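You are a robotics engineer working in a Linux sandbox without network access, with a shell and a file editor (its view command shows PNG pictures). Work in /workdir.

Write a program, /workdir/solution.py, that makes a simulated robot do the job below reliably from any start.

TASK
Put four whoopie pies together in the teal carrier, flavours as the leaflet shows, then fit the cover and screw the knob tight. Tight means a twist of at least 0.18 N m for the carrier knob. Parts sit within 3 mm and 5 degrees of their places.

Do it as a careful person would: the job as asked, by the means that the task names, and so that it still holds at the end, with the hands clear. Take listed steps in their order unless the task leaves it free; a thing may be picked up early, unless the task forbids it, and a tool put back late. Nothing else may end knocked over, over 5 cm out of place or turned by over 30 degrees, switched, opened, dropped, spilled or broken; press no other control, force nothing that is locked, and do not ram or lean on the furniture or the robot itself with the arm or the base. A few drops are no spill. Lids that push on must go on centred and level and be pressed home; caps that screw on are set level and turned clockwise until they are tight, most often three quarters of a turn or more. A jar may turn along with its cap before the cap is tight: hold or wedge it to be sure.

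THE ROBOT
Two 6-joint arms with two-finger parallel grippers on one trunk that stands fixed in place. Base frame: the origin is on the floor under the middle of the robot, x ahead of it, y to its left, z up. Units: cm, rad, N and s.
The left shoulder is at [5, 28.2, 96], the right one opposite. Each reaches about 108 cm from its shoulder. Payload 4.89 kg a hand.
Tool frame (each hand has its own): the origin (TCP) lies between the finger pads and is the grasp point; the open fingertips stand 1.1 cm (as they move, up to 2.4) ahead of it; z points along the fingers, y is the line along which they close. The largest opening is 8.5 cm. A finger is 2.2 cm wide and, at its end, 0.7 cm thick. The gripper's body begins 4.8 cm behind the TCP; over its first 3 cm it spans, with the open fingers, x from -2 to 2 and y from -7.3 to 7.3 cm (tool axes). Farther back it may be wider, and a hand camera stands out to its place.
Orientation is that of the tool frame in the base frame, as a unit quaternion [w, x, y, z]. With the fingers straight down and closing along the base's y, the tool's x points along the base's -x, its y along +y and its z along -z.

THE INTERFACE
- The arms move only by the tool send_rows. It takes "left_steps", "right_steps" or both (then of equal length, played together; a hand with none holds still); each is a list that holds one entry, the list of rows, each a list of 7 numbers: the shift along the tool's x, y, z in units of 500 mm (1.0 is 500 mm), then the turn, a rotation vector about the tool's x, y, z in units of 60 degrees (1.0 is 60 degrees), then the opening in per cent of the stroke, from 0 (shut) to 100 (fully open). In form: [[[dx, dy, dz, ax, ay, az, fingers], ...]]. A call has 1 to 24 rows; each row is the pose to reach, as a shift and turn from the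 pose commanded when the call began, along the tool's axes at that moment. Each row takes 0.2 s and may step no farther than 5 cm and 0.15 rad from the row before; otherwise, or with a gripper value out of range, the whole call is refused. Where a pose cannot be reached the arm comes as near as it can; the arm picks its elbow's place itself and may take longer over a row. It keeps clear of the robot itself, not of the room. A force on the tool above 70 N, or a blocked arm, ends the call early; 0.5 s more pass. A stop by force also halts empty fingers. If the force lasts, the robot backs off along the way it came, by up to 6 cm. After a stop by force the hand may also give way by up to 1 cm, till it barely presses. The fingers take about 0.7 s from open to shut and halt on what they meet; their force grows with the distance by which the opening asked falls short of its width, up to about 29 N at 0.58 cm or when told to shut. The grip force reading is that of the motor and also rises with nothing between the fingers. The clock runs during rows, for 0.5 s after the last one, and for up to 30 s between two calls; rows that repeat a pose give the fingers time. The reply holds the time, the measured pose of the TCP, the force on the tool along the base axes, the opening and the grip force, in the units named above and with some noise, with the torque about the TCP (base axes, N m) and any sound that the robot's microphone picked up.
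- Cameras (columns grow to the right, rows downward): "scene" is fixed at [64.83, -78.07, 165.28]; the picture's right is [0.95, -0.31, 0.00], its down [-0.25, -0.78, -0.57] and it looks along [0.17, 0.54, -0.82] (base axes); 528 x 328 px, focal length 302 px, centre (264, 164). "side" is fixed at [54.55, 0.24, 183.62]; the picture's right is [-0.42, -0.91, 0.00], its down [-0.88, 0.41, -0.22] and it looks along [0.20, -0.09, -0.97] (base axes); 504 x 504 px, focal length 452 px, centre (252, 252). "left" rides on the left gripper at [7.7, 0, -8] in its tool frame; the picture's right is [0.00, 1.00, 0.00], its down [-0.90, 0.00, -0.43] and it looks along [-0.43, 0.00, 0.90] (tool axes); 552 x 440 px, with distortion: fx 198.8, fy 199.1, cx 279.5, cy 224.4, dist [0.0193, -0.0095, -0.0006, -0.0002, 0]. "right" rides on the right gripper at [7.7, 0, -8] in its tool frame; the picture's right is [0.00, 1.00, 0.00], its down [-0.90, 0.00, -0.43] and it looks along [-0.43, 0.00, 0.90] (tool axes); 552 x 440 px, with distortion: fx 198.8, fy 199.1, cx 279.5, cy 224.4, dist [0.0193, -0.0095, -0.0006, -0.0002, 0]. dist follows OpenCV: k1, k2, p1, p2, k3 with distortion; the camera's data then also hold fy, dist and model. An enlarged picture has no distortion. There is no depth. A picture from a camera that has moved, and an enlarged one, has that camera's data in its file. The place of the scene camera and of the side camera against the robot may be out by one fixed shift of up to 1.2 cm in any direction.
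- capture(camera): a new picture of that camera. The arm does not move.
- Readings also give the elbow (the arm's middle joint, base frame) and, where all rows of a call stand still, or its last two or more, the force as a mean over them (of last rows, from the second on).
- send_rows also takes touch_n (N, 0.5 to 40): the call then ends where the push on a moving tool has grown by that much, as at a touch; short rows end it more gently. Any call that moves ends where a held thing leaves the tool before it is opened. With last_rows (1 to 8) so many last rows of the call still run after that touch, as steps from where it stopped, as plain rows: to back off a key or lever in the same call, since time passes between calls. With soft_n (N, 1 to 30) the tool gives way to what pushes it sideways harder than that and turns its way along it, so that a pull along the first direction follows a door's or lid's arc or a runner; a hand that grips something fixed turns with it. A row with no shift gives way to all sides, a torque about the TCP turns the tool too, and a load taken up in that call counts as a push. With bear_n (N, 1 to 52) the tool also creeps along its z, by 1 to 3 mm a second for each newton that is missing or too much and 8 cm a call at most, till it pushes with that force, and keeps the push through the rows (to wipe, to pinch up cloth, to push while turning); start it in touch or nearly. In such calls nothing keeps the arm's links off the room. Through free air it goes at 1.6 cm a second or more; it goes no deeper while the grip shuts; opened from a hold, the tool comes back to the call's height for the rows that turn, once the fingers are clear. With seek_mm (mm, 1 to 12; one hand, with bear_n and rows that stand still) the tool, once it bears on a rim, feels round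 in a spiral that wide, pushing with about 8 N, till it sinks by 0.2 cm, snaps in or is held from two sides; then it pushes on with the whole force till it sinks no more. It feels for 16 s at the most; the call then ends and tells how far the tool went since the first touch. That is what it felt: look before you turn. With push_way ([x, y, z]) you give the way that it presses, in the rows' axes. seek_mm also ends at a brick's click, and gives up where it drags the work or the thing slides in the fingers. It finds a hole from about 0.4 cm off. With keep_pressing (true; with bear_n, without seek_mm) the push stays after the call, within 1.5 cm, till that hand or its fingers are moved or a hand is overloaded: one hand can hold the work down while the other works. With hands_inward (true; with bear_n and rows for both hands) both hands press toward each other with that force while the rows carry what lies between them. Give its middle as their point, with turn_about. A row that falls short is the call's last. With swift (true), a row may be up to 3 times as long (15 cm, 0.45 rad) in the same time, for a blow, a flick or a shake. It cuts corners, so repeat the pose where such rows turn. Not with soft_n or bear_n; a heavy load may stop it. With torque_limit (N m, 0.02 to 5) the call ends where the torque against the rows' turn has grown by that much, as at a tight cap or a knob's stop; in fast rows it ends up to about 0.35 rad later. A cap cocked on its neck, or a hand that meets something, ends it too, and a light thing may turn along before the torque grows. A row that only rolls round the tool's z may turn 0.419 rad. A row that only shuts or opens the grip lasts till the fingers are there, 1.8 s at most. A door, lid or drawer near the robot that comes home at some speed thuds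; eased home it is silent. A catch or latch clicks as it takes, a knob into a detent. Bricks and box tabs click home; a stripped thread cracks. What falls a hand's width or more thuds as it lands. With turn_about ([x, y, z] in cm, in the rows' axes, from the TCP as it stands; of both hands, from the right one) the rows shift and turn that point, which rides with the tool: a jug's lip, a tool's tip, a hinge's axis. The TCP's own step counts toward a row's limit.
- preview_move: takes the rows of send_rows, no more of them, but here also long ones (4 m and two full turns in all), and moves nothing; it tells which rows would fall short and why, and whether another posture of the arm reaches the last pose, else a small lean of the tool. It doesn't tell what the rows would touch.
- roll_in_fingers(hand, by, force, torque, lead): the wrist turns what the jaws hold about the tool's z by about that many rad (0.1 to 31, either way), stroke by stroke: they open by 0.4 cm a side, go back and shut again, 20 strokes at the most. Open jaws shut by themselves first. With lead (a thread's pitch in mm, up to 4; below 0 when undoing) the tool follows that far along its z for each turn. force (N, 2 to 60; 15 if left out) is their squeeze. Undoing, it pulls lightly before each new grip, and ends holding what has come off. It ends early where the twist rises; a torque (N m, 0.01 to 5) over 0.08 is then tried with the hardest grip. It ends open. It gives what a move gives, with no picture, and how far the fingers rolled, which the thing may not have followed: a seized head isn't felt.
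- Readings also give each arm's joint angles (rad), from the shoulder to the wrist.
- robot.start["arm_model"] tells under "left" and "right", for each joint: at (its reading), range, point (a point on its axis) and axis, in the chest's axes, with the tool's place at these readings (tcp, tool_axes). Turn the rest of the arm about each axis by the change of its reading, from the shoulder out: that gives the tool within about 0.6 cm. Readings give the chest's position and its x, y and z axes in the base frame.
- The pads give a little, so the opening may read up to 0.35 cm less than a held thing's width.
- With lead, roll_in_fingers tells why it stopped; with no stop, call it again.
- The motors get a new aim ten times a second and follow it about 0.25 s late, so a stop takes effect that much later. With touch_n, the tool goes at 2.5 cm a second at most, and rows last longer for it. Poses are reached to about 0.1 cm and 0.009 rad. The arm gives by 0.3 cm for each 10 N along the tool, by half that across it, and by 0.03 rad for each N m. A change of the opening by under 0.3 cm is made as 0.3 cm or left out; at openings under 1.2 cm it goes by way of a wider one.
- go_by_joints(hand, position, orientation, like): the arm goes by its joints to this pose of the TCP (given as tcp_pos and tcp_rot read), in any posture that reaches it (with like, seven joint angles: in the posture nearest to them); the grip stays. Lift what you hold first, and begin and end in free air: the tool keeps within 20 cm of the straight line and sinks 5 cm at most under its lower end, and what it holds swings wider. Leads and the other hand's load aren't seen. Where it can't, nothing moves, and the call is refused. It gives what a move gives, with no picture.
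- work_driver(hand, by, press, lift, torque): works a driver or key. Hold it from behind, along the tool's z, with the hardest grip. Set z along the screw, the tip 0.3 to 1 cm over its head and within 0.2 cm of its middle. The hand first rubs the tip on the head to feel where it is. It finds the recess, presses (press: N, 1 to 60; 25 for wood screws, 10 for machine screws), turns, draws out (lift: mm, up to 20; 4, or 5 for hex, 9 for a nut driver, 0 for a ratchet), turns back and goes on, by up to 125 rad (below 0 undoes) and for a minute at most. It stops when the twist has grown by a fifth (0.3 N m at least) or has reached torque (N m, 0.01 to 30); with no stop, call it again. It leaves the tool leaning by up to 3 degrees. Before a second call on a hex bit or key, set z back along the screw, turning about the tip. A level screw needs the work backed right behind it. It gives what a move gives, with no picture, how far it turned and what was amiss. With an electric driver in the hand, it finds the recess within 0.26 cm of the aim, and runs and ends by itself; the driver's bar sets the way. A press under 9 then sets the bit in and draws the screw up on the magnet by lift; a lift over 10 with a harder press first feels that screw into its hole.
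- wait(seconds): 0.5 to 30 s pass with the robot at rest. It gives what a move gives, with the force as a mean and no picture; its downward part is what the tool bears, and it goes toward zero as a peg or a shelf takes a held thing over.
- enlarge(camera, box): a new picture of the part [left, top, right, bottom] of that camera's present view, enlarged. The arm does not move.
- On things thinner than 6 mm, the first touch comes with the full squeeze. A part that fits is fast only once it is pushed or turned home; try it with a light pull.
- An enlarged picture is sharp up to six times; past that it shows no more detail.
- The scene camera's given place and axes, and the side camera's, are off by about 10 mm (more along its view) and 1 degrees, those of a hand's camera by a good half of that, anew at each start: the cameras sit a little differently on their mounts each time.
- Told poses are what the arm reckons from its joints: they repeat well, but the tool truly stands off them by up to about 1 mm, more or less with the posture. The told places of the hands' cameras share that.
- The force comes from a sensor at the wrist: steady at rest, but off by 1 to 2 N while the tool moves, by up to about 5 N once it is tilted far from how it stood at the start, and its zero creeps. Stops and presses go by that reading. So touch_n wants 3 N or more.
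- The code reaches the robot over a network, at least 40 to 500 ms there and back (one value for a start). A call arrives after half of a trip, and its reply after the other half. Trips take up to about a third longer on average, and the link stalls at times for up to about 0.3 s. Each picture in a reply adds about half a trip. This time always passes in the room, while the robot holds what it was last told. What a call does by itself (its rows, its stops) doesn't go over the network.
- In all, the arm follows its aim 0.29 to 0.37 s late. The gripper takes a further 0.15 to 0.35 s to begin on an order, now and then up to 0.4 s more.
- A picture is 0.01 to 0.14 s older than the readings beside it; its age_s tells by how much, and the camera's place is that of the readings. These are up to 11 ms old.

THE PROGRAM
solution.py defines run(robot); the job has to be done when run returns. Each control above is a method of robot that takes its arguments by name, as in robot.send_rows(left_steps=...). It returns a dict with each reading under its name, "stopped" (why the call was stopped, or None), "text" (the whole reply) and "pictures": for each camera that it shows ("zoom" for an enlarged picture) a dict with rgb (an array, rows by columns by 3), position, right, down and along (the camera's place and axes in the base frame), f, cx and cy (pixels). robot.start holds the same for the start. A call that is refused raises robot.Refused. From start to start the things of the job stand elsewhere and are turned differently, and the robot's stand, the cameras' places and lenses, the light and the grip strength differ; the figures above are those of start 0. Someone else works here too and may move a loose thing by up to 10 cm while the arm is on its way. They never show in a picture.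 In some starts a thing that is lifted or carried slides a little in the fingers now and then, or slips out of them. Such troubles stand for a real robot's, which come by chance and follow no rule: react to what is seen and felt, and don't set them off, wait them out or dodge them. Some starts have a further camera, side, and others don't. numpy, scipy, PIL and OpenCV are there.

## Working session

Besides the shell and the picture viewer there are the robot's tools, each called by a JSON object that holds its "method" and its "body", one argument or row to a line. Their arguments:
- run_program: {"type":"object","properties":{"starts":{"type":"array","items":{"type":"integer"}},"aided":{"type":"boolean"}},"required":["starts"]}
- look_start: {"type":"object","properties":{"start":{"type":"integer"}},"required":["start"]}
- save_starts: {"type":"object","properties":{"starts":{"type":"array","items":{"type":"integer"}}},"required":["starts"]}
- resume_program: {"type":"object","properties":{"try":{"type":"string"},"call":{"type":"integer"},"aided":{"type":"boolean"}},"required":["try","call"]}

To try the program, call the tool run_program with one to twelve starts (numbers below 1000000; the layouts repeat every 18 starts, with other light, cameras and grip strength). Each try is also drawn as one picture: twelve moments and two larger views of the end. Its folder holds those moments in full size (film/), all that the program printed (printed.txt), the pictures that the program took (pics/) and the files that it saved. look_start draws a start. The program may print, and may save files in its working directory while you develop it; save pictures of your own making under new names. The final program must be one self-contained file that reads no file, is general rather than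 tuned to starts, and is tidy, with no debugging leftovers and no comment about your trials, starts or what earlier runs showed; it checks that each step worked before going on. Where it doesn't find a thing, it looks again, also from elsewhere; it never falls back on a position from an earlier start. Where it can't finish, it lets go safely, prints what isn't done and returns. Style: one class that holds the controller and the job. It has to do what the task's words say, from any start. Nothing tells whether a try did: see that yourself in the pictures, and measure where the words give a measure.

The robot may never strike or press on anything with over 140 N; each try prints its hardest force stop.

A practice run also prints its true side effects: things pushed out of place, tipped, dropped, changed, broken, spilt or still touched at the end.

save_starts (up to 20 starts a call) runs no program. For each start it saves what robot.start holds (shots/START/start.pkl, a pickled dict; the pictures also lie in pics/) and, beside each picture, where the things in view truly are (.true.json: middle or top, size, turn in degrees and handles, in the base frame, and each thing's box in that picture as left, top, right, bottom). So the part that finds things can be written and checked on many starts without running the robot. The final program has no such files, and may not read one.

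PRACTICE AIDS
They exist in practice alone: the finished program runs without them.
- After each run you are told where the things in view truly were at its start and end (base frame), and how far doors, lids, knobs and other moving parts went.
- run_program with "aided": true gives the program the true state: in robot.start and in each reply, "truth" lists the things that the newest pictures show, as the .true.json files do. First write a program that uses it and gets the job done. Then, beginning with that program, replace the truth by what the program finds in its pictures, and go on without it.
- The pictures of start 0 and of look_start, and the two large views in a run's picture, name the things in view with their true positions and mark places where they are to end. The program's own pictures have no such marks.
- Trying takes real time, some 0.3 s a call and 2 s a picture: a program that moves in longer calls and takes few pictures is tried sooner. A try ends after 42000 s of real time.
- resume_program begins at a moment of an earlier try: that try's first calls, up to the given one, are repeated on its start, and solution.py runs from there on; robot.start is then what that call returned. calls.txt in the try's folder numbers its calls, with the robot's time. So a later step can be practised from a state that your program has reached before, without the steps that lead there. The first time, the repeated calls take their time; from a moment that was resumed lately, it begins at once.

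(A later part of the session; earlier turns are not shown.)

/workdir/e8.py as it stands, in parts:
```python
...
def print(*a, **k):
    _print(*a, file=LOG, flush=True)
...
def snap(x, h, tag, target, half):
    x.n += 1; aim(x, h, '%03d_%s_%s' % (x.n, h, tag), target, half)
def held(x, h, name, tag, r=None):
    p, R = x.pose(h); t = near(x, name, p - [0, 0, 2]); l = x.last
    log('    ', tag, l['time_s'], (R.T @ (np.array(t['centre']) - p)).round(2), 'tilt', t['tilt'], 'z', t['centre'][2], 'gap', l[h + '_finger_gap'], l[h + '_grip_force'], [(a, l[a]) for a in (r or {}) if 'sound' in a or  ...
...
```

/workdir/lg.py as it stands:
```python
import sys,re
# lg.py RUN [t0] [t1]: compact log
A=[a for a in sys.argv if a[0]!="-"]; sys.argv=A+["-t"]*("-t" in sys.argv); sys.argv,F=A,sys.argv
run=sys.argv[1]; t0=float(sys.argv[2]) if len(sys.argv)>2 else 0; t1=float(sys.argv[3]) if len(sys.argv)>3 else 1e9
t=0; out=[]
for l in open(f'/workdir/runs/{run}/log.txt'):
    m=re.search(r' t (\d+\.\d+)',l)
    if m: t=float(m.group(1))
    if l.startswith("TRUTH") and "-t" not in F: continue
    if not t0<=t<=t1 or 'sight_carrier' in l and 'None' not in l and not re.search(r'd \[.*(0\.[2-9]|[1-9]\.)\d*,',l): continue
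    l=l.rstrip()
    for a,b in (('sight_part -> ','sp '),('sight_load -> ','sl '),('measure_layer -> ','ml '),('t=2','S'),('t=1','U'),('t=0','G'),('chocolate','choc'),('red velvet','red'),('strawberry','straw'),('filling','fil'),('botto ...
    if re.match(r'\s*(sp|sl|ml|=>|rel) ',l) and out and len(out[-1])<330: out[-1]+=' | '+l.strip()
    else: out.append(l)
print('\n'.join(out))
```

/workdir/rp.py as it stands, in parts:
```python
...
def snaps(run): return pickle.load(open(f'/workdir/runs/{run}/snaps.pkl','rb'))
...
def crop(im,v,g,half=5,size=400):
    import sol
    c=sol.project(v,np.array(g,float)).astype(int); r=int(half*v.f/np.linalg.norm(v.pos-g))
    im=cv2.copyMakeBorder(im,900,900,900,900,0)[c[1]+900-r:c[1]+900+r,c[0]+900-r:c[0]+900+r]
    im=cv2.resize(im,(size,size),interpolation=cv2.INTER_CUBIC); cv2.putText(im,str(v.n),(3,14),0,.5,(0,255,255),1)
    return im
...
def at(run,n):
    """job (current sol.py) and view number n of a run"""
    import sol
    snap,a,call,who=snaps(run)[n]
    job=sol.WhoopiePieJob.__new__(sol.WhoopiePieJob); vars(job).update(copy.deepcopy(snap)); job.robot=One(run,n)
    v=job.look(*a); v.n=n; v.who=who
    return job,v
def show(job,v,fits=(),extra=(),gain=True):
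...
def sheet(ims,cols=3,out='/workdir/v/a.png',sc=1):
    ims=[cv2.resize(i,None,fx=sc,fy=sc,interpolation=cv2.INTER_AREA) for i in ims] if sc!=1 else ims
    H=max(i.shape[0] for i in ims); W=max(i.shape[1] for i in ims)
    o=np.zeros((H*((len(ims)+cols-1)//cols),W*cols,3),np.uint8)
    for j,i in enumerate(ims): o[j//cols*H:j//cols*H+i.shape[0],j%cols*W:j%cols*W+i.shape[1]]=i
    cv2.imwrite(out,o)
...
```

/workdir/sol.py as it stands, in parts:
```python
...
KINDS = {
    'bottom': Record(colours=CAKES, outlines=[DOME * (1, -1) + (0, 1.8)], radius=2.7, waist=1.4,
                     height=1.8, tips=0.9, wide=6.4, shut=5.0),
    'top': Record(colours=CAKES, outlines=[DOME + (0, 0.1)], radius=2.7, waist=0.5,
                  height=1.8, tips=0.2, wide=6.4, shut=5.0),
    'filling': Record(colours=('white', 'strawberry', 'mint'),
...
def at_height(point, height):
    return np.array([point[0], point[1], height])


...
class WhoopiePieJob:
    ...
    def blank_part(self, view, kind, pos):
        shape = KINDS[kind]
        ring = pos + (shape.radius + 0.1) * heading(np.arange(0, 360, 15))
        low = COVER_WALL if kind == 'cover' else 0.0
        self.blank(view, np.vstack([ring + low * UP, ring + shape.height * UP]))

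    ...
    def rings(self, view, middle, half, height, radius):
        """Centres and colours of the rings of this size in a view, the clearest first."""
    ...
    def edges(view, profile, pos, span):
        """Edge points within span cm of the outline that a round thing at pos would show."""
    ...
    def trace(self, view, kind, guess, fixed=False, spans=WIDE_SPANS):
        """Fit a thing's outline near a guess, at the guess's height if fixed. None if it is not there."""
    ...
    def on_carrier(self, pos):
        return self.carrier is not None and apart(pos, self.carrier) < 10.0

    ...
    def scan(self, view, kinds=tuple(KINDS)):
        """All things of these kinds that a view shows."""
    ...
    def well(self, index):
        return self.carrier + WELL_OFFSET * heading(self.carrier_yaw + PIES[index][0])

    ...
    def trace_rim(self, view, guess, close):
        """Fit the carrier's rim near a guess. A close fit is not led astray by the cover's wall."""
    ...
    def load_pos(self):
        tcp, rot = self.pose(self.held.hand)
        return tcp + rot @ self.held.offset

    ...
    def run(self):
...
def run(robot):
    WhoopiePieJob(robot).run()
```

```bash
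cd /workdir && cat > q.py <<'E'
from rp import *
import sol
ims=[]
for n in (111,112,113,114,115,116):
    job,v=at('029_start51',n)
    g=sol.at_height(job.carrier,0)
    fs=[]
    for close in (True,False):
        import types
        f=job.trace(v,'carrier',g,fixed=close,spans=sol.CLOSE_SPANS if close else sol.WIDE_SPANS)
        print(n,close,None if f is None else (np.round(f.pos,2),round(f.quality,2),round(f.share,2)))
        fs.append(f)
    e=job.edges(v,sol.KINDS['carrier'].outlines[0],g,.3)
    f=sol.Record(kind='carrier',pos=g,edge=e,quality=0)
    ims.append(show(job,v,[f]))
sheet(ims,3,sc=.8)
E
python q.py
```

```text
111 True None
111 False (array([ 73.49, -12.79,   0.22]), np.float64(0.52), np.float64(1.0))
112 True (array([ 73.74, -12.79,   0.  ]), np.float64(0.52), np.float64(1.0))
112 False (array([ 73.61, -12.82,   0.19]), np.float64(0.56), np.float64(1.0))
113 True (array([ 73.69, -12.77,   0.  ]), np.float64(0.54), np.float64(1.0))
113 False (array([ 73.71, -12.79,   0.1 ]), np.float64(0.58), np.float64(1.0))
114 True None
114 False None
115 True None
115 False (array([ 73.86, -12.75,  -0.33]), np.float64(0.53), np.float64(1.0))
116 True (array([ 73.71, -12.75,   0.  ]), np.float64(0.56), np.float64(1.0))
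116 False None
```

View /workdir/v/a.png

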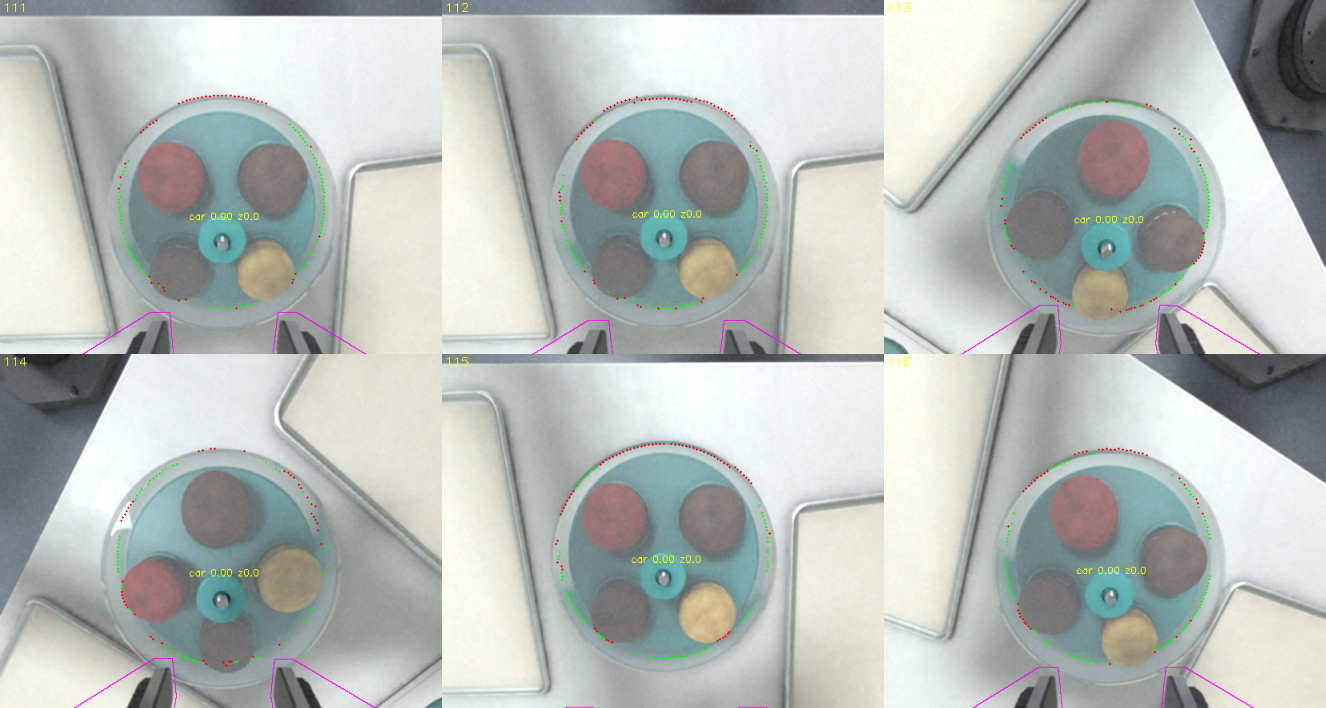

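```bash
cd /workdir && cat > q.py <<'E'
from rp import *
import sol,glob,sys
from multiprocessing import Pool
sol.KINDS['deck']=sol.Record(colours=('teal',),outlines=[np.array([(9.5,1.4)])],radius=9.5,waist=1.4,height=2)
def one(run):
    out=[]
    try: S=snaps(run)
    except Exception: return ''
    ns=[n for n,(snap,a,c,who) in S.items() if snap.get('built') and (snap['covered'] or who=='view_carrier') and who in('view_carrier','line_up')]
    ref=None
    for n in ns[:5]:
        try: job,v=at(run,n)
        except Exception as e: return run+str(e)
        g=sol.at_height(job.carrier,0)
        if ref is None: ref=g
        if job.held: job.blank_part(v,job.held.kind,job.load_pos())
        hub=job.trace(v,'cover',g+sol.PLATE*sol.UP,fixed=True)
        rim=job.trace_rim(v,g,True)
        for i,st in enumerate(job.stacks):
            for l in st: job.blank_part(v,l.kind,job.well(i)+l.level*sol.UP)
        job.blank_part(v,'cover',g+sol.PLATE*sol.UP)
        deck=job.trace(v,'deck',g,fixed=True,spans=sol.CLOSE_SPANS)
        f=lambda x:'None' if x is None else '%5.2f %5.2f q%.2f s%.1f'%(*(x.pos-ref)[:2],x.quality,x.share)
        out.append('%s %3d %s rim %-22s deck %-22s hub %-22s'%(run[:3]+run[9:],n,'K' if job.held else ' ',f(rim),f(deck),f(hub)))
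    return '\n'.join(out)
runs=sorted(os.path.basename(p) for p in glob.glob('runs/029*')+glob.glob('runs/025*'))
with Pool(6) as p: print('\n'.join(x for x in p.map(one,runs) if x))
E
nproc; time python q.py
```

```text
2
02538 109   rim -0.05 -0.02 q0.86 s0.7 deck None                   hub  0.00 -0.07 q1.00 s1.0
02538 110   rim -0.04 -0.01 q0.74 s0.8 deck None                   hub -0.03 -0.06 q1.00 s1.0
02538 116 K rim -0.00  0.00 q0.94 s0.6 deck None                   hub -0.00 -0.04 q1.00 s0.6
02538 117 K rim -0.01 -0.01 q0.87 s0.6 deck None                   hub  0.00 -0.06 q1.00 s0.4
02539 105   rim -0.07  0.01 q0.87 s0.7 deck None                   hub  0.04 -0.02 q1.00 s1.0
02539 106   rim -0.04 -0.01 q0.84 s0.7 deck None                   hub  0.05 -0.03 q1.00 s1.0
02539 112 K rim -0.03  0.02 q0.91 s0.6 deck  0.30  0.01 q0.53 s0.5 hub  0.05 -0.00 q1.00 s0.6
02539 113 K rim -0.02  0.01 q0.90 s0.6 deck  0.29  0.04 q0.62 s0.4 hub  0.05 -0.00 q1.00 s0.4
02540 114   rim -0.01 -0.01 q0.88 s0.7 deck None                   hub -0.01  0.02 q1.00 s1.0
02540 115   rim -0.00 -0.01 q0.90 s0.7 deck None                   hub  0.00  0.01 q1.00 s1.0
02540 121 K rim -0.03  0.01 q0.93 s0.6 deck None                   hub -0.03  0.03 q1.00 s0.6
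02540 122 K rim -0.03  0.03 q0.90 s0.6 deck None                   hub -0.03  0.05 q1.00 s0.5
02541  97   rim  0.01 -0.03 q0.91 s0.8 deck None                   hub  0.07 -0.00 q1.00 s1.0
02541  98   rim  0.01 -0.02 q0.90 s0.8 deck None                   hub  0.08 -0.01 q1.00 s1.0
02541 104 K rim -0.02 -0.01 q0.93 s0.7 deck  0.32  0.01 q0.52 s0.5 hub  0.06  0.01 q1.00 s0.6
02541 105 K rim -0.03  0.01 q0.93 s0.6 deck None                   hub  0.06  0.03 q1.00 s0.5
02542 126   rim -0.03  0.02 q1.00 s0.7 deck  0.03  0.04 q0.56 s0.6 hub None                  
02542 137   rim -0.06 -0.01 q0.86 s0.7 deck None                   hub -0.05  0.00 q1.00 s1.0
02542 138   rim -0.06  0.01 q0.86 s0.7 deck -0.19 -0.16 q0.51 s0.6 hub -0.06  0.01 q0.99 s1.0
02542 144 K rim -0.06  0.04 q0.88 s0.6 deck None                   hub -0.05  0.03 q1.00 s0.6
02542 145 K rim -0.06  0.01 q0.91 s0.6 deck None                   hub -0.05  0.01 q1.00 s0.5
02544 149   rim -0.02 -0.01 q0.91 s0.8 deck None                   hub -0.05 -0.02 q0.99 s1.0
02544 150   rim -0.06 -0.02 q0.90 s0.8 deck None                   hub -0.08 -0.02 q1.00 s1.0
02544 157 K rim -0.02 -0.02 q0.89 s0.7 deck None                   hub -0.03 -0.02 q1.00 s0.7
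02544 158 K rim -0.01  0.00 q0.87 s0.7 deck None                   hub -0.01  0.01 q1.00 s0.5
02545 113   rim -0.01 -0.00 q0.86 s0.7 deck -0.14 -0.20 q0.51 s0.6 hub  0.04 -0.06 q1.00 s1.0
02545 114   rim -0.02  0.00 q0.88 s0.7 deck None                   hub  0.03 -0.05 q1.00 s1.0
02545 120 K rim -0.02  0.00 q0.89 s0.6 deck None                   hub  0.03 -0.07 q1.00 s0.6
02545 121 K rim -0.02  0.02 q0.88 s0.6 deck None                   hub  0.04 -0.04 q1.00 s0.5
02546 105   rim -0.03  0.03 q0.87 s0.7 deck None                   hub  0.03 -0.04 q1.00 s1.0
02546 106   rim -0.05 -0.01 q0.87 s0.7 deck None                   hub -0.00 -0.09 q1.00 s1.0
02546 112 K rim -0.05  0.02 q0.87 s0.6 deck None                   hub -0.02 -0.05 q1.00 s0.6
02546 113 K rim -0.03  0.03 q0.87 s0.6 deck None                   hub -0.00 -0.05 q1.00 s0.4
02547 107   rim -0.05  0.01 q0.85 s0.7 deck None                   hub  0.06  0.07 q1.00 s1.0
02547 108   rim -0.05  0.01 q0.85 s0.7 deck None                   hub  0.06  0.07 q1.00 s1.0
02547 114 K rim -0.04  0.01 q0.90 s0.6 deck None                   hub  0.04  0.06 q1.00 s0.6
02547 115 K rim -0.06  0.01 q0.89 s0.6 deck  0.26  0.02 q0.53 s0.4 hub  0.03  0.07 q1.00 s0.4
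02548 104   rim  0.01  0.02 q0.89 s0.7 deck None                   hub  0.01 -0.06 q0.96 s1.0
02548 105   rim  0.00  0.00 q0.91 s0.7 deck None                   hub -0.01 -0.08 q0.95 s1.0
02548 111 K rim -0.02  0.00 q0.90 s0.6 deck None                   hub -0.01 -0.07 q1.00 s0.6
02548 112 K rim -0.02 -0.01 q0.88 s0.6 deck  0.25 -0.32 q0.52 s0.4 hub -0.01 -0.08 q1.00 s0.5
02549 102   rim -0.04 -0.02 q0.90 s0.7 deck -0.20 -0.24 q0.51 s0.6 hub  0.01 -0.08 q1.00 s1.0
02549 103   rim -0.04 -0.03 q0.88 s0.7 deck None                   hub  0.01 -0.09 q1.00 s1.0
02549 109 K rim -0.02 -0.02 q0.91 s0.7 deck -0.06 -0.19 q0.63 s0.5 hub  0.03 -0.07 q1.00 s0.6
02549 110 K rim -0.02 -0.03 q0.92 s0.6 deck None                   hub  0.02 -0.09 q1.00 s0.5
02933 122   rim -0.06  0.00 q0.87 s0.8 deck -0.14 -0.23 q0.51 s0.6 hub  0.02  0.00 q1.00 s1.0
02933 123   rim -0.06  0.00 q0.89 s0.7 deck -0.19 -0.23 q0.59 s0.6 hub  0.02  0.00 q1.00 s1.0
02933 132 K rim -0.01  0.02 q0.92 s0.6 deck None                   hub  0.04  0.01 q1.00 s0.5
02933 133 K rim  0.00  0.00 q0.90 s0.6 deck None                   hub  0.04  0.00 q1.00 s0.4
02943  98   rim -0.05 -0.05 q0.90 s0.7 deck None                   hub  0.00 -0.04 q1.00 s1.0
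02943  99   rim -0.00 -0.02 q0.90 s0.7 deck None                   hub  0.03 -0.01 q1.00 s1.0
02943 105 K rim -0.00  0.01 q0.87 s0.6 deck  0.26 -0.26 q0.52 s0.5 hub  0.03  0.01 q1.00 s0.6
02943 106 K rim -0.00 -0.00 q0.83 s0.6 deck None                   hub  0.03  0.01 q1.00 s0.5
02947 109   rim -0.05 -0.04 q0.87 s0.7 deck None                   hub  0.05 -0.01 q1.00 s1.0
02947 110   rim -0.05 -0.04 q0.87 s0.7 deck None                   hub  0.04 -0.01 q1.00 s1.0
02947 116 K rim -0.03 -0.01 q0.88 s0.6 deck None                   hub  0.05  0.01 q1.00 s0.6
02947 117 K rim -0.03 -0.01 q0.89 s0.6 deck  0.28 -0.03 q0.51 s0.4 hub  0.05  0.02 q1.00 s0.4
02950 120   rim  0.02 -0.00 q0.88 s0.8 deck None                   hub  0.05 -0.09 q1.00 s1.0
02950 121   rim -0.02 -0.03 q0.87 s0.8 deck None                   hub  0.02 -0.12 q1.00 s1.0
02950 127 K rim -0.05 -0.00 q0.84 s0.7 deck None                   hub  0.01 -0.07 q1.00 s0.6
02950 128 K rim -0.02 -0.01 q0.84 s0.6 deck None                   hub  0.04 -0.08 q1.00 s0.5
02951 111   rim None                   deck  0.01 -0.14 q0.59 s0.6 hub  0.00 -0.04 q0.98 s1.0
02951 112   rim None                   deck  0.03 -0.18 q0.59 s0.6 hub  0.03 -0.07 q1.00 s1.0
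02951 113   rim  0.04 -0.04 q0.73 s0.7 deck  0.10  0.01 q0.60 s0.6 hub  0.03 -0.01 q0.99 s1.0
02951 114   rim None                   deck  0.04 -0.12 q0.65 s0.6 hub -0.03 -0.09 q1.00 s1.0
02951 115   rim None                   deck  0.00 -0.15 q0.62 s0.6 hub  0.00 -0.08 q1.00 s1.0
02952 126   rim -0.05 -0.02 q0.92 s0.8 deck None                   hub -0.06 -0.01 q1.00 s1.0
02952 127   rim -0.04 -0.00 q0.93 s0.8 deck -0.17 -0.16 q0.54 s0.6 hub -0.06  0.02 q1.00 s1.0
02952 134 K rim -0.05  0.02 q0.92 s0.6 deck None                   hub -0.07  0.04 q1.00 s0.6
02952 135 K rim -0.04  0.00 q0.91 s0.6 deck None                   hub -0.05  0.01 q1.00 s0.5
02953 112   rim -0.03 -0.00 q0.87 s0.7 deck None                   hub -0.02  0.01 q1.00 s1.0
02953 113   rim -0.02 -0.02 q0.89 s0.7 deck None                   hub -0.00 -0.01 q1.00 s1.0
02953 119 K rim -0.03 -0.00 q0.88 s0.6 deck None                   hub -0.00  0.01 q1.00 s0.6
02953 120 K rim -0.02  0.00 q0.88 s0.6 deck None                   hub  0.01  0.02 q1.00 s0.5
02955 113   rim -0.02 -0.01 q0.95 s0.7 deck None                   hub  0.02 -0.02 q1.00 s1.0
02955 114   rim -0.02 -0.02 q0.94 s0.7 deck None                   hub  0.03 -0.02 q1.00 s1.0
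02955 120 K rim -0.02 -0.02 q0.93 s0.6 deck None                   hub  0.03 -0.02 q1.00 s0.6
02955 121 K rim -0.05 -0.01 q0.92 s0.6 deck None                   hub -0.00 -0.02 q1.00 s0.5
02956 108   rim  0.01 -0.03 q0.84 s0.7 deck -0.15 -0.26 q0.54 s0.6 hub  0.01  0.04 q1.00 s1.0
02956 109   rim -0.02 -0.00 q0.85 s0.7 deck None                   hub -0.01  0.07 q1.00 s1.0
02956 115 K rim -0.05 -0.00 q0.82 s0.6 deck None                   hub -0.02  0.06 q1.00 s0.6
02956 116 K rim  0.01 -0.02 q0.70 s0.5 deck None                   hub  0.02  0.06 q1.00 s0.4
02957 134   rim -0.04 -0.03 q0.88 s0.8 deck None                   hub  0.00 -0.04 q1.00 s1.0
02957 135   rim -0.03 -0.02 q0.87 s0.7 deck None                   hub  0.02 -0.04 q1.00 s1.0
02957 141 K rim -0.04 -0.02 q0.90 s0.7 deck None                   hub  0.01 -0.03 q1.00 s0.6
02957 142 K rim -0.02 -0.02 q0.89 s0.6 deck None                   hub  0.02 -0.04 q1.00 s0.4
02958 100   rim  0.03 -0.00 q1.00 s0.7 deck  0.09  0.04 q0.56 s0.6 hub None                  
02958 115   rim -0.04 -0.01 q0.92 s0.7 deck -0.06 -0.22 q0.50 s0.6 hub  0.01 -0.05 q1.00 s1.0
02958 116   rim -0.03  0.01 q0.91 s0.7 deck None                   hub  0.01 -0.04 q1.00 s1.0
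02958 122 K rim -0.05  0.02 q0.75 s0.6 deck -0.05 -0.13 q0.57 s0.5 hub -0.00 -0.03 q1.00 s0.6
02958 123 K rim -0.03  0.00 q0.75 s0.6 deck None                   hub  0.02 -0.05 q1.00 s0.4
real	0m3.873s
user	0m6.896s
sys	0m0.381s
```

```bash
cd /workdir && python lg.py 029_start54 -t | tail -48; grep -h "find_wells" runs/02[3-9]*/log.txt | wc -l; for f in runs/02[0-9]*/log.txt; do n=$(grep -c find_wells $f); if [ $n -gt 1 ]; then echo $f $(grep find_wells $f | awk '{print $NF}'); fi; done
```

```text
   <knob white [89.16,27.36,0.4] U>
   <bot choc [92.49,-18.61,5.45] U>
   <top vanilla [94.13,-11.69,1.4] U> {'R': np.float32(0.13748649),'L': np.float32(0.14389274)} [88.25,-14.24]
 inspect t 925.70 | ml v139 0 = [0.01,0.03] | ml v139 1 = [0.02,0.0] | ml v139 2 = None | ml v139 3 = [-0.0,0.04] | ml v140 2 = None | ml v141 2 = None | ml v142 2 = None | => False
add_layer 2 t 948.80
 survey 0 top choc t 948.80
  inspect t 948.80 | ml v143 0 = [0.01,0.03] | ml v143 1 = [0.01,0.01] | ml v143 2 = None | ml v143 3 = [0.0,0.05] | ml v144 2 = None | ml v145 2 = None | ml v146 2 = None | => False
 survey -> = None <cover teal [87.86,-53.05,0.4] U>
   <knob white [89.15,27.42,0.4] U>
   <bot choc [92.47,-18.6,5.45] U>
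   <top vanilla [94.13,-11.69,1.4] U> {'R': np.float32(0.13748649),'L': np.float32(0.14389274)} [88.25,-14.25]
 pick R <bot choc [92.47,-18.6,5.45] U> top 0 t 985.60 | sp R <bot choc [92.59,-18.63,5.38] S> top 13 = None | => False
 recover t 999.60
 survey 0 top choc t 1001.30
  inspect t 1001.30 | ml v154 0 = [0.01,0.04] | ml v154 1 = [0.01,0.0] | ml v154 2 = None | ml v154 3 = [-0.0,0.04] | ml v155 2 = None | ml v156 2 = None | ml v157 2 = None | => False
      ~ move L [76.0,26.0,29.0] yaw-0 lean-0 True calls 3 off [-0.04,0.05,-0.0] yaw0 lean0 travel
 survey -> = None <cover teal [87.9,-53.05,0.4] U>
   <knob white [89.17,27.39,0.4] U>
   <bot choc [92.59,-18.63,5.38] S>
   <top vanilla [94.13,-11.69,1.4] U> {'R': np.float32(0.13748649),'L': np.float32(0.14389274)} [88.25,-14.25]
 survey 1 top choc t 1036.30
  inspect t 1036.30 | ml v164 0 = [0.01,0.04] | ml v164 1 = [0.01,0.01] | ml v164 2 = None | ml v164 3 = [-0.0,0.04] | ml v165 2 = None | ml v166 2 = None | ml v167 2 = None | => False
 survey -> = None <cover teal [87.9,-53.05,0.4] U>
   <knob white [89.17,27.39,0.4] U>
   <bot choc [92.59,-18.63,5.38] S>
   <top vanilla [94.13,-11.69,1.4] U> {'R': np.float32(0.13748649),'L': np.float32(0.14389274)} [88.25,-14.25]
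 survey 2 top choc t 1079.30
  inspect t 1079.30 | ml v174 0 = [0.01,0.03] | ml v174 1 = [0.01,0.01] | ml v174 2 = None | ml v174 3 = [-0.0,0.04] | ml v175 2 = None | ml v176 2 = None | ml v177 2 = None | => False
 survey -> = None <cover teal [87.88,-53.01,0.4] U>
   <knob white [89.12,27.4,0.4] U>
   <bot choc [92.59,-18.63,5.38] S>
   <top vanilla [94.13,-11.69,1.4] U> {'R': np.float32(0.13748649),'L': np.float32(0.14389274)} [88.24,-14.25]
END t 1127.70 calls 662 pics 183 real 1258.06
TRUTH carrier [88.3,-14.3,78.8] -1 mine [88.24,-14.25] -1.05
TRUTH carrier knob well 1 [-3.42,37.63] foot 74.40 tilt 0
TRUTH choc cake well 2 [-0.07,-0.08] foot 75.40 tilt 180
TRUTH red cak well 0 [0.02,0.07] foot 75.40 tilt 180
TRUTH choc cake well 3 [-0.03,0.08] foot 75.40 tilt 180
TRUTH vanilla cake c well 1 [0.08,-0.07] foot 75.40 tilt 180
TRUTH marshmallow fi well 3 [-0.03,-0.02] foot 77.20 tilt 0
TRUTH marshmallow fi well 0 [0.02,0.07] foot 77.20 tilt 0
TRUTH mint fil well 2 [0.03,-0.08] foot 77.20 tilt 0
TRUTH straw fil well 1 [-0.12,0.03] foot 77.20 tilt 0
TRUTH carrier cover well 2 [-4.57,-34.48] foot 74.40 tilt 0
TRUTH red cak well 0 [0.02,0.07] foot 78.50 tilt 0
TRUTH choc cake well 2 [-0.17,0.02] foot 78.50 tilt 0
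TRUTH vanilla cake c well 1 [-0.02,-0.07] foot 78.50 tilt 0
TRUTH choc cake well 2 [0.03,-0.08] foot 80.30 tilt 0
24
```

```bash
cd /workdir && python lg.py 029_start54 700 926 | cut -c1-420; cat > q.py <<'E'
from rp import *
import sol
ims=[]
for n in (139,140,141,142,153,154):
    job,v=at('029_start54',n)
    fits=job.scan(v,sol.LAYERS)
    print(n,v.who,[(f.kind,f.colour,np.round(f.pos,2).tolist(),round(f.quality,2)) for f in fits if job.on_carrier(f.pos)])
    ims.append(crop(show(job,v,fits),v,job.well(2)+[0,0,5],7,420))
sheet(ims,3)
E
python q.py
```

```text
 inspect [1] t 747.30 | ml v110 1 = [-0.01,-0.0] | => True
add_layer 2 t 747.30
 pick R <top choc [72.79,22.04,0.4] U> top 8 t 747.30 | sp R <top choc [72.86,22.11,0.4] S> top 13 = v111 | sp R <top choc [72.89,22.18,0.4] S> top 5 = v112 | => True [0.14,0.0,2.39] 5.08 1.70 yaw5 lean8 | sl v113 = True [-0.01,0.0,2.74] 5.08 1.50 | sl v114 = True [0.01,0.0,2.73] 5.08 1.90 | rel <top choc [92.43,-18.67,4.53] S>
 inspect [2] t 782.50 | ml v115 2 = [-0.14,0.06] | ml v116 2 = [-0.21,0.07] | ml v117 2 = [-0.18,0.08] | ml v118 2 = [-0.2,0.07] | => False
add_layer 2 t 794.10
 pick R <top choc [92.23,-18.49,4.5] G> top 0 t 794.10 | sp R <top choc [92.24,-18.5,4.5] S> top 13 = v119 | sp R <top choc [92.24,-18.5,4.5] S> top 5 = None | => False
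 recover t 803.60
 find_relay_spot -> <top choc [83.64,16.57,0.4] U> top = [78.53,6.14,0.4]
 pick L <top choc [83.64,16.57,0.4] U> top 0 t 811.30 | sp L <top choc [83.66,16.6,0.4] S> top 13 = v122 | sp L <top choc [83.7,16.6,0.4] S> top 5 = v123 | => True [-0.01,-0.0,2.27] 5.04 1.30 yaw-0 lean0
 put_down [78.53,6.14,0.4] t 830 | rel <top choc [78.47,6.08,0.44] S>
 recover t 842.60
 pick R <top choc [78.47,6.08,0.44] S> top 0 t 842.60 | sp R <top choc [78.52,6.22,0.4] S> top 13 = v124 | sp R <top choc [78.55,6.26,0.4] S> top 5 = v125
  set_gap -> R 5 = None 5.08 1.10 | sl v126 = True [0.02,0.0,2.22] 5.08 0.60 | => True [0.02,0.0,2.22] 5.08 0.60 yaw-0 lean0 | sl v127 = True [0.04,0.0,2.22] 5.08 1.20
      ! call 521 t 884 stopped in row 13 (R hand): the force on the tool changed by as much as was asked; the  [92.52,-18.72,81.92] gap 5.08 4.10 F [0,-0.10,0.10] T [0.01,0.01,0.03]
      ~ move R [92.52,-18.68,7.72] None False calls 1 off [0.0,-0.04,0.19] yaw-30 lean-0 lower
  squeezes -> R = False | sl v128 = False
 recover t 891.50
  survey 0 top choc t 894.30
   inspect t 894.30 | ml v129 0 = [0.0,0.04] | ml v129 1 = [0.01,0.01] | ml v129 2 = None | ml v129 3 = [-0.0,0.05] | ml v130 2 = None | ml v131 2 = None | ml v132 2 = None | => False
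  survey -> = None <cover teal [87.89,-53.05,0.4] U>
   <knob white [89.16,27.36,0.4] U>
   <bot choc [92.49,-18.61,5.45] U>
   <top vanilla [94.13,-11.69,1.4] U> {'R': np.float32(0.13748649),'L': np.float32(0.14389274)} [88.25,-14.24]
 inspect t 925.70 | ml v139 0 = [0.01,0.03] | ml v139 1 = [0.02,0.0] | ml v139 2 = None | ml v139 3 = [-0.0,0.04] | ml v140 2 = None | ml v141 2 = None | ml v142 2 = None | => False
139 view_carrier [('filling', 'white', [84.06, -9.89, 3.33], np.float64(1.0)), ('top', 'vanilla', [92.6, -10.05, 4.45], np.float64(0.91)), ('top', 'red velvet', [83.87, -18.28, 4.79], np.float64(0.81)), ('bottom', 'chocolate', [92.53, -18.59, 5.42], np.float64(0.81))]
140 view_carrier [('filling', 'white', [84.05, -9.97, 3.42], np.float64(0.99)), ('top', 'red velvet', [83.9, -18.4, 4.58], np.float64(1.0)), ('top', 'vanilla', [92.57, -10.03, 4.47], np.float64(0.91)), ('bottom', 'chocolate', [92.49, -18.61, 5.38], np.float64(0.81))]
141 view_carrier [('filling', 'white', [84.08, -9.91, 3.39], np.float64(1.0)), ('top', 'red velvet', [83.91, -18.55, 4.3], np.float64(0.88)), ('top', 'vanilla', [92.43, -10.07, 4.85], np.float64(0.78)), ('bottom', 'chocolate', [92.52, -18.65, 5.41], np.float64(0.79))]
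142 view_carrier [('filling', 'white', [84.06, -9.94, 3.37], np.float64(0.98)), ('top', 'red velvet', [83.91, -18.38, 4.62], np.float64(1.0)), ('top', 'vanilla', [92.61, -10.05, 4.45], np.float64(0.89)), ('bottom', 'chocolate', [92.54, -18.61, 5.38], np.float64(0.81))]
153 sight_part [('filling', 'white', [84.07, -9.97, 3.28], np.float64(0.98)), ('bottom', 'red velvet', [83.91, -18.4, 3.56], np.float64(1.0)), ('top', 'vanilla', [92.54, -10.07, 4.48], np.float64(0.94)), ('bottom', 'chocolate', [92.59, -18.63, 5.38], np.float64(0.81))]
154 view_carrier [('filling', 'white', [84.07, -9.93, 3.32], np.float64(0.99)), ('top', 'red velvet', [83.89, -18.31, 4.73], np.float64(0.79)), ('bottom', 'vanilla', [92.59, -10.09, 3.62], np.float64(0.93)), ('bottom', 'chocolate', [92.57, -18.65, 5.35], np.float64(0.81))]
```

View /workdir/v/a.png

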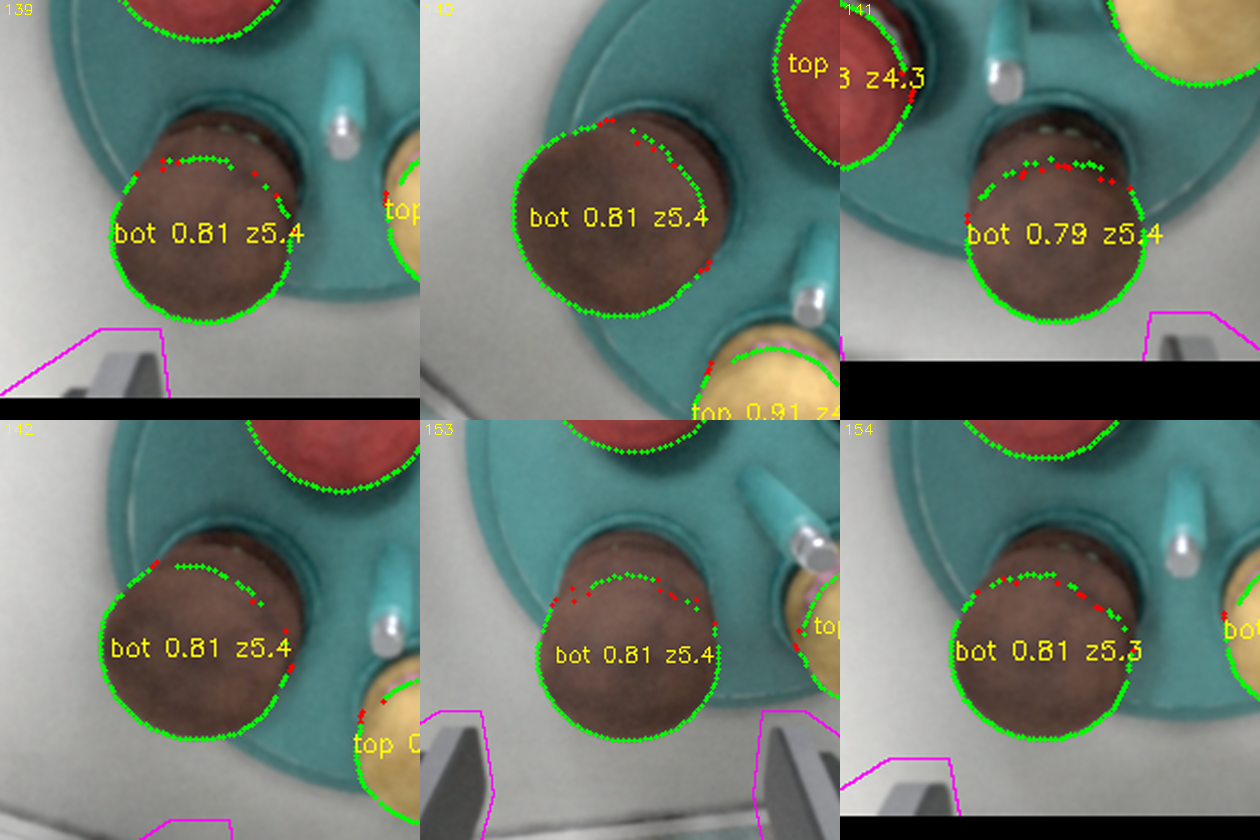

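```bash
cd /workdir && cat > q.py <<'E'
from rp import *
import sol
ims=[]
for n in (119,120):
    job,v=at('029_start54',n)
    fits=job.scan(v,sol.LAYERS)
    print(n,v.who,[(f.kind,f.colour,np.round(f.pos,2).tolist(),round(f.quality,2)) for f in fits if job.on_carrier(f.pos)])
    for h in (1.5,4.0,5.0): print(h,[(np.round(c,1).tolist(),k) for c,k in job.rings(v,v.middle,v.half,h,2.55)])
    f=job.trace(v,'top',np.array([92.24,-18.5,4.5]))
    print(f and (f.pos,f.quality,f.share))
    ims.append(show(job,v,fits+[f]))
sheet(ims,2)
E
python q.py
```

```text
119 sight_part [('filling', 'white', [84.05, -9.89, 3.22], np.float64(0.97)), ('top', 'red velvet', [83.94, -18.38, 4.56], np.float64(0.78)), ('top', 'chocolate', [92.23, -18.49, 4.52], np.float64(0.79)), ('top', 'vanilla', [92.57, -10.09, 4.52], np.float64(0.91))]
1.5 [([83.7, -9.9, 1.5], 'white'), ([83.2, -20.4, 1.5], 'red velvet'), ([92.3, -18.7, 1.5], 'chocolate'), ([107.5, -5.2, 1.5], 'mint'), ([95.2, -8.9, 1.5], 'vanilla'), ([106.5, -12.0, 1.5], 'white'), ([92.5, -9.9, 1.5], 'vanilla'), ([94.5, -20.4, 1.5], 'chocolate'), ([105.5, -9.5, 1.5], 'white')]
4.0 [([84.2, -10.0, 4.0], 'white'), ([83.5, -18.9, 4.0], 'red velvet'), ([92.8, -19.0, 4.0], 'chocolate'), ([93.5, -9.7, 4.0], 'vanilla'), ([106.3, -6.5, 4.0], 'white'), ([106.3, -12.9, 4.0], 'white')]
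5.0 [([84.2, -10.2, 5.0], 'white'), ([92.3, -18.7, 5.0], 'chocolate'), ([83.8, -18.5, 5.0], 'red velvet'), ([92.7, -10.0, 5.0], 'vanilla'), ([105.5, -6.9, 5.0], 'white'), ([106.8, -12.9, 5.0], 'white'), ([104.0, -6.5, 5.0], 'mint')]
(array([ 91.69146459, -18.02519329,   5.462305  ]), np.float64(0.6354166666666666), np.float64(1.0))
120 sight_part []
1.5 [([92.5, -18.7, 1.5], 'chocolate'), ([95.5, -20.7, 1.5], 'chocolate')]
4.0 [([91.9, -18.2, 4.0], 'chocolate')]
5.0 [([92.5, -18.7, 5.0], 'chocolate')]
(array([ 92.29973334, -18.52276168,   4.47427603]), np.float64(0.8854166666666666), np.float64(1.0))
```

View /workdir/v/a.png

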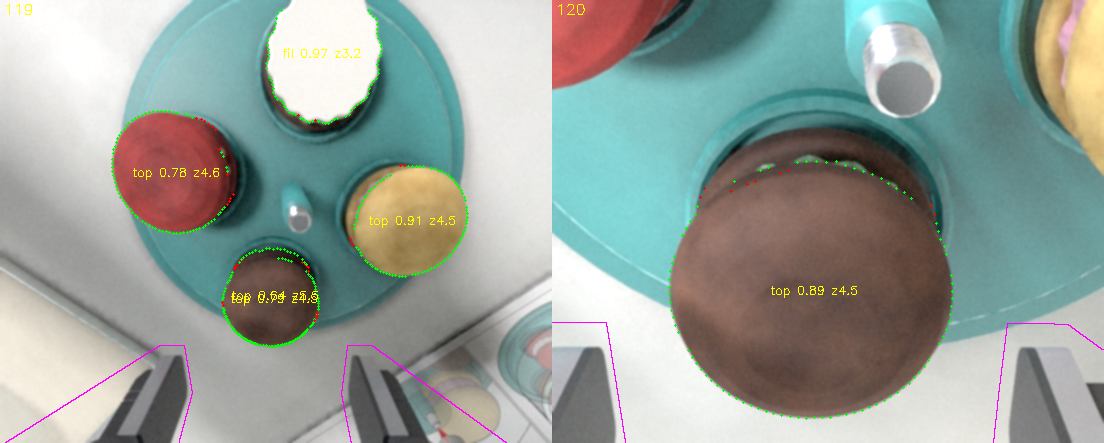

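```bash
cd /workdir && grep -l refind_carrier runs/*/log.txt | tr '\n' ' '; echo; head -12 runs/029_start51/log.txt | cut -c1-200; for r in runs/029*; do echo $r $(grep -c "twist" $r/log.txt) $(grep "twist ->\|knob_is_home" $r/log.txt | awk '{print $NF}') $(grep END $r/log.txt) inspF $(grep -c "inspect -> = False" $r/log.txt) surv $(grep -c "survey -> " $r/log.txt) pickF $(grep -c "pick -> = False" $r/log.txt); done
```

```text
runs/014_start10/log.txt runs/014_start14/log.txt runs/014_start3/log.txt runs/014_start9/log.txt runs/018_start2/log.txt runs/018_start6/log.txt runs/029_start51/log.txt 
get_bearings t 0.00
 adjust -> = 0.02 [-0.19, 0.24, -1.28] [-0.38, 0.31, -0.04] 74.01
 adjust -> = 0.02 [-0.19, 0.24, -1.28] [-0.38, 0.31, -0.04] 74.01
 find_wells -> = None 0.05
 adjust -> = 0.03 [0.23, 0.34, -0.77] [-0.11, -0.39, 0.12] 73.98
 adjust -> = 0.03 [0.22, 0.35, -0.81] [-0.11, -0.37, 0.14] 74.05
get_bearings -> = None <filling white [80.7, -30.89, 0.4] t=1>
   <filling strawberry [72.2, -31.07, 0.4] t=1>
   <filling mint [63.88, -31.29, 0.4] t=1>
   <filling white [64.09, -39.26, 0.4] t=1>
   <cover teal [78.0, -47.23, 0.4] t=1>
   <bottom red velvet [73.05, 5.29, 0.4] t=1>
runs/029_start33 2 0.31 True END t 1235.50 calls 572 pics 133 real 1473.22 inspF 2 surv 1 pickF 2
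runs/029_start43 2 0.36 True END t 1171.70 calls 497 pics 106 real 1402.79 inspF 0 surv 0 pickF 0
runs/029_start47 2 0.35 True END t 1017.00 calls 499 pics 117 real 1300.33 inspF 0 surv 0 pickF 1
runs/029_start50 2 0.37 True END t 1097.80 calls 551 pics 128 real 1350.27 inspF 0 surv 1 pickF 1
runs/029_start51 0 END t 905.50 calls 496 pics 117 real 1042.64 inspF 0 surv 1 pickF 1
runs/029_start52 2 0.28 True END t 1294.30 calls 626 pics 135 real 1537.02 inspF 0 surv 1 pickF 2
runs/029_start53 2 0.33 True END t 1180.90 calls 562 pics 120 real 1436.58 inspF 0 surv 0 pickF 1
runs/029_start54 0 END t 1127.70 calls 662 pics 183 real 1258.06 inspF 7 surv 7 pickF 3
runs/029_start55 2 0.32 True END t 1160.60 calls 555 pics 121 real 1416.05 inspF 0 surv 0 pickF 1
runs/029_start56 2 0.31 True END t 1149.50 calls 500 pics 116 real 1395.71 inspF 0 surv 0 pickF 0
runs/029_start57 3 0.20 0.30 True END t 1264.80 calls 653 pics 142 real 1505.31 inspF 0 surv 2 pickF 3
runs/029_start58 2 0.32 True END t 1279.40 calls 579 pics 123 real 1496.00 inspF 0 surv 1 pickF 0
```

```bash
cd /workdir && for r in 029_start33 029_start57 029_start58 029_start52; do echo == $r; grep -n "False\|sight_part.*= None" runs/$r/log.txt | cut -c1-170; done; python lg.py 029_start52 | tail -22 | cut -c1-260
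```

```text
== 029_start33
53: pick -> = False
213:  squeezes -> right = False
214: sight_load -> view89 = False
215:      ~ move right [85.81, -17.55, 12.92] yaw-35 lean4 False calls 6 off [0.06, 0.06, 0.03] yaw-35 lean4 carry_over
230:   inspect -> = False
247: inspect -> = False
309:  sight_part -> left <knob white [88.12, 24.28, 0.4] t=2> knob 5.00 = None
310: pick -> = False
329:      ~ move right [81.73, -13.3, 12.85] None False calls 1 off [0.05, -0.01, 0.32] yaw-0 lean0 lower
342:      ~ move right [81.67, -13.27, 13.15] None False calls 1 off [0.02, 0.02, 0.59] yaw6 lean0 lower
== 029_start57
53:  sight_part -> right <bottom chocolate [82.38, 10.18, 0.4] t=2> bottom 5.00 = None
54: pick -> = False
190:   squeezes -> left = False
191:  sight_load -> view82 = False
192: pick -> = False
235:   squeezes -> left = False
236:  sight_load -> view102 = False
237:      ~ move left [72.67, 26.7, 5.22] None False calls 6 off [-0.03, 0.01, 0.04] yaw-0 lean-0 rise
238: pick -> = False
342:      ~ move right [82.89, -12.95, 12.79] None False calls 1 off [0.01, 0.04, 0.3] yaw0 lean0 lower
367:      ~ move right [82.95, -12.88, 13.15] None False calls 1 off [0.02, 0.02, 0.59] yaw8 lean-0 lower
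== 029_start58
271:      ~ move right [87.94, -12.28, 10.22] None False calls 1 off [-0.04, 0.08, 0.57] yaw-10 lean-0 lower
306:      ~ move right [87.97, -12.22, 12.71] None False calls 1 off [0.04, 0.01, 0.32] yaw-0 lean0 lower
318:      ~ move right [88.03, -12.2, 13.15] None False calls 1 off [-0.02, 0.02, 0.62] yaw9 lean0 lower
== 029_start52
133:  sight_part -> right <filling mint [73.18, -26.64, 0.4] t=2> filling 5.00 = None
134: pick -> = False
300:      ~ move right [88.27, -7.91, 10.22] None False calls 1 off [0.0, 0.01, 0.5] yaw0 lean4 lower
319:  sight_part -> right <knob white [85.25, -41.75, 0.4] t=0> knob 13.00 = None
320: pick -> = False
339:      ~ move right [88.39, -7.92, 12.83] None False calls 1 off [0.06, 0.02, 0.28] yaw0 lean0 lower
352:      ~ move right [88.34, -7.92, 13.15] None False calls 1 off [-0.04, 0.04, 0.63] yaw6 lean0 lower
 find_relay_spot -> <knob white [89.37,31.51,0.4] U> knob = [74.56,12.91,0.4]
 pick L <knob white [89.37,31.51,0.4] U> knob 0 t 985 | sp L <knob white [89.29,31.5,0.4] S> knob 13 = v130 | sp L <knob white [89.36,31.54,0.4] S> knob 5 = v131 | => True [0.01,-0.0,3.97] 3.36 18.60 yaw0 lean0
 put_down [74.56,12.91,0.4] t 1003.90 | rel <knob white [74.59,12.88,0.46] S>
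 recover t 1017.50
 pick R <knob white [74.59,12.88,0.46] S> knob 0 t 1017.50 | sp R <knob white [74.56,12.88,0.4] S> knob 13 = v132 | sp R <knob white [74.6,12.92,0.4] S> knob 5 = v133 | => True [-0.0,-0.0,4.03] 3.36 17.80 yaw-0 lean-0 | sl v134 = True [-0.44,0.0,4.03] 3.36 18 
      ! call 601 t 1053.80 stopped in row 10 (R hand): the force on the tool changed by as much as was asked; the  [88.45,-7.90,87.06] gap 3.36 18.40 F [0.40,-0.70,0.60] T [0.08,0,0.02]
      ~ move R [88.39,-7.92,12.83] None False calls 1 off [0.06,0.02,0.28] yaw0 lean0 lower
      ! call 602 t 1055.60   [88.44,-7.90,87.06] gap 3.36 18.10 F [0,-1,5.20] T [0.08,0.13,-0.01]
 tighten t 1055.60
      ! call 603 t 1120.10   [88.33,-7.91,86.91] gap 4.99 0 F [0.60,-0.60,-1.20] T [0.11,0.08,0.02] 15.01
      ! call 604 t 1184.80   [88.28,-7.94,86.76] gap 4.93 0.10 F [0.90,-0.70,-0.90] T [0.09,0.13,0.02] 12.58
      ! call 605 t 1257.60 the twist at the wrist rose to the torque asked for  [88.33,-7.96,86.59] gap 4.88 0.20 F [0.30,-0.80,-0.80] T [0.13,0.04,0.02] 9.83
      ! call 611 t 1266.60   [88.32,-7.92,86.33] gap 3.36 30.50 F [-2.60,-2.10,15.60] T [0.11,0.28,0.12]
      ! call 612 t 1268.30   [88.32,-7.92,86.33] gap 3.36 30.50 F [-3.60,-1.60,14.30] T [-0.02,-0.06,0.20]
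      ! call 613 t 1270.10   [88.33,-7.92,86.32] gap 3.36 30.80 F [-3.80,-2.30,16.50] T [0.26,0.19,0.26]
      ! call 614 t 1271.80   [88.34,-7.92,86.32] gap 3.36 30.10 F [-3.50,-2.40,16.50] T [0.12,0.17,0.31]
      ! call 615 t 1273.60   [88.34,-7.92,86.32] gap 3.36 30.20 F [-3.40,-2.20,16] T [0.10,0.10,0.40]
  twist -> = 0.28
      ! call 622 t 1286.70 stopped in row 14 (R hand): the force on the tool changed by as much as was asked; the  [88.30,-7.88,87.73] gap 0 20.80 F [0.10,-1.30,-0.30] T [0.21,0.04,0.03]
      ~ move R [88.34,-7.92,13.15] None False calls 1 off [-0.04,0.04,0.63] yaw6 lean0 lower
  knob_is_home -> = True
END t 1294.30 calls 626 pics 135 real 1537.02
```

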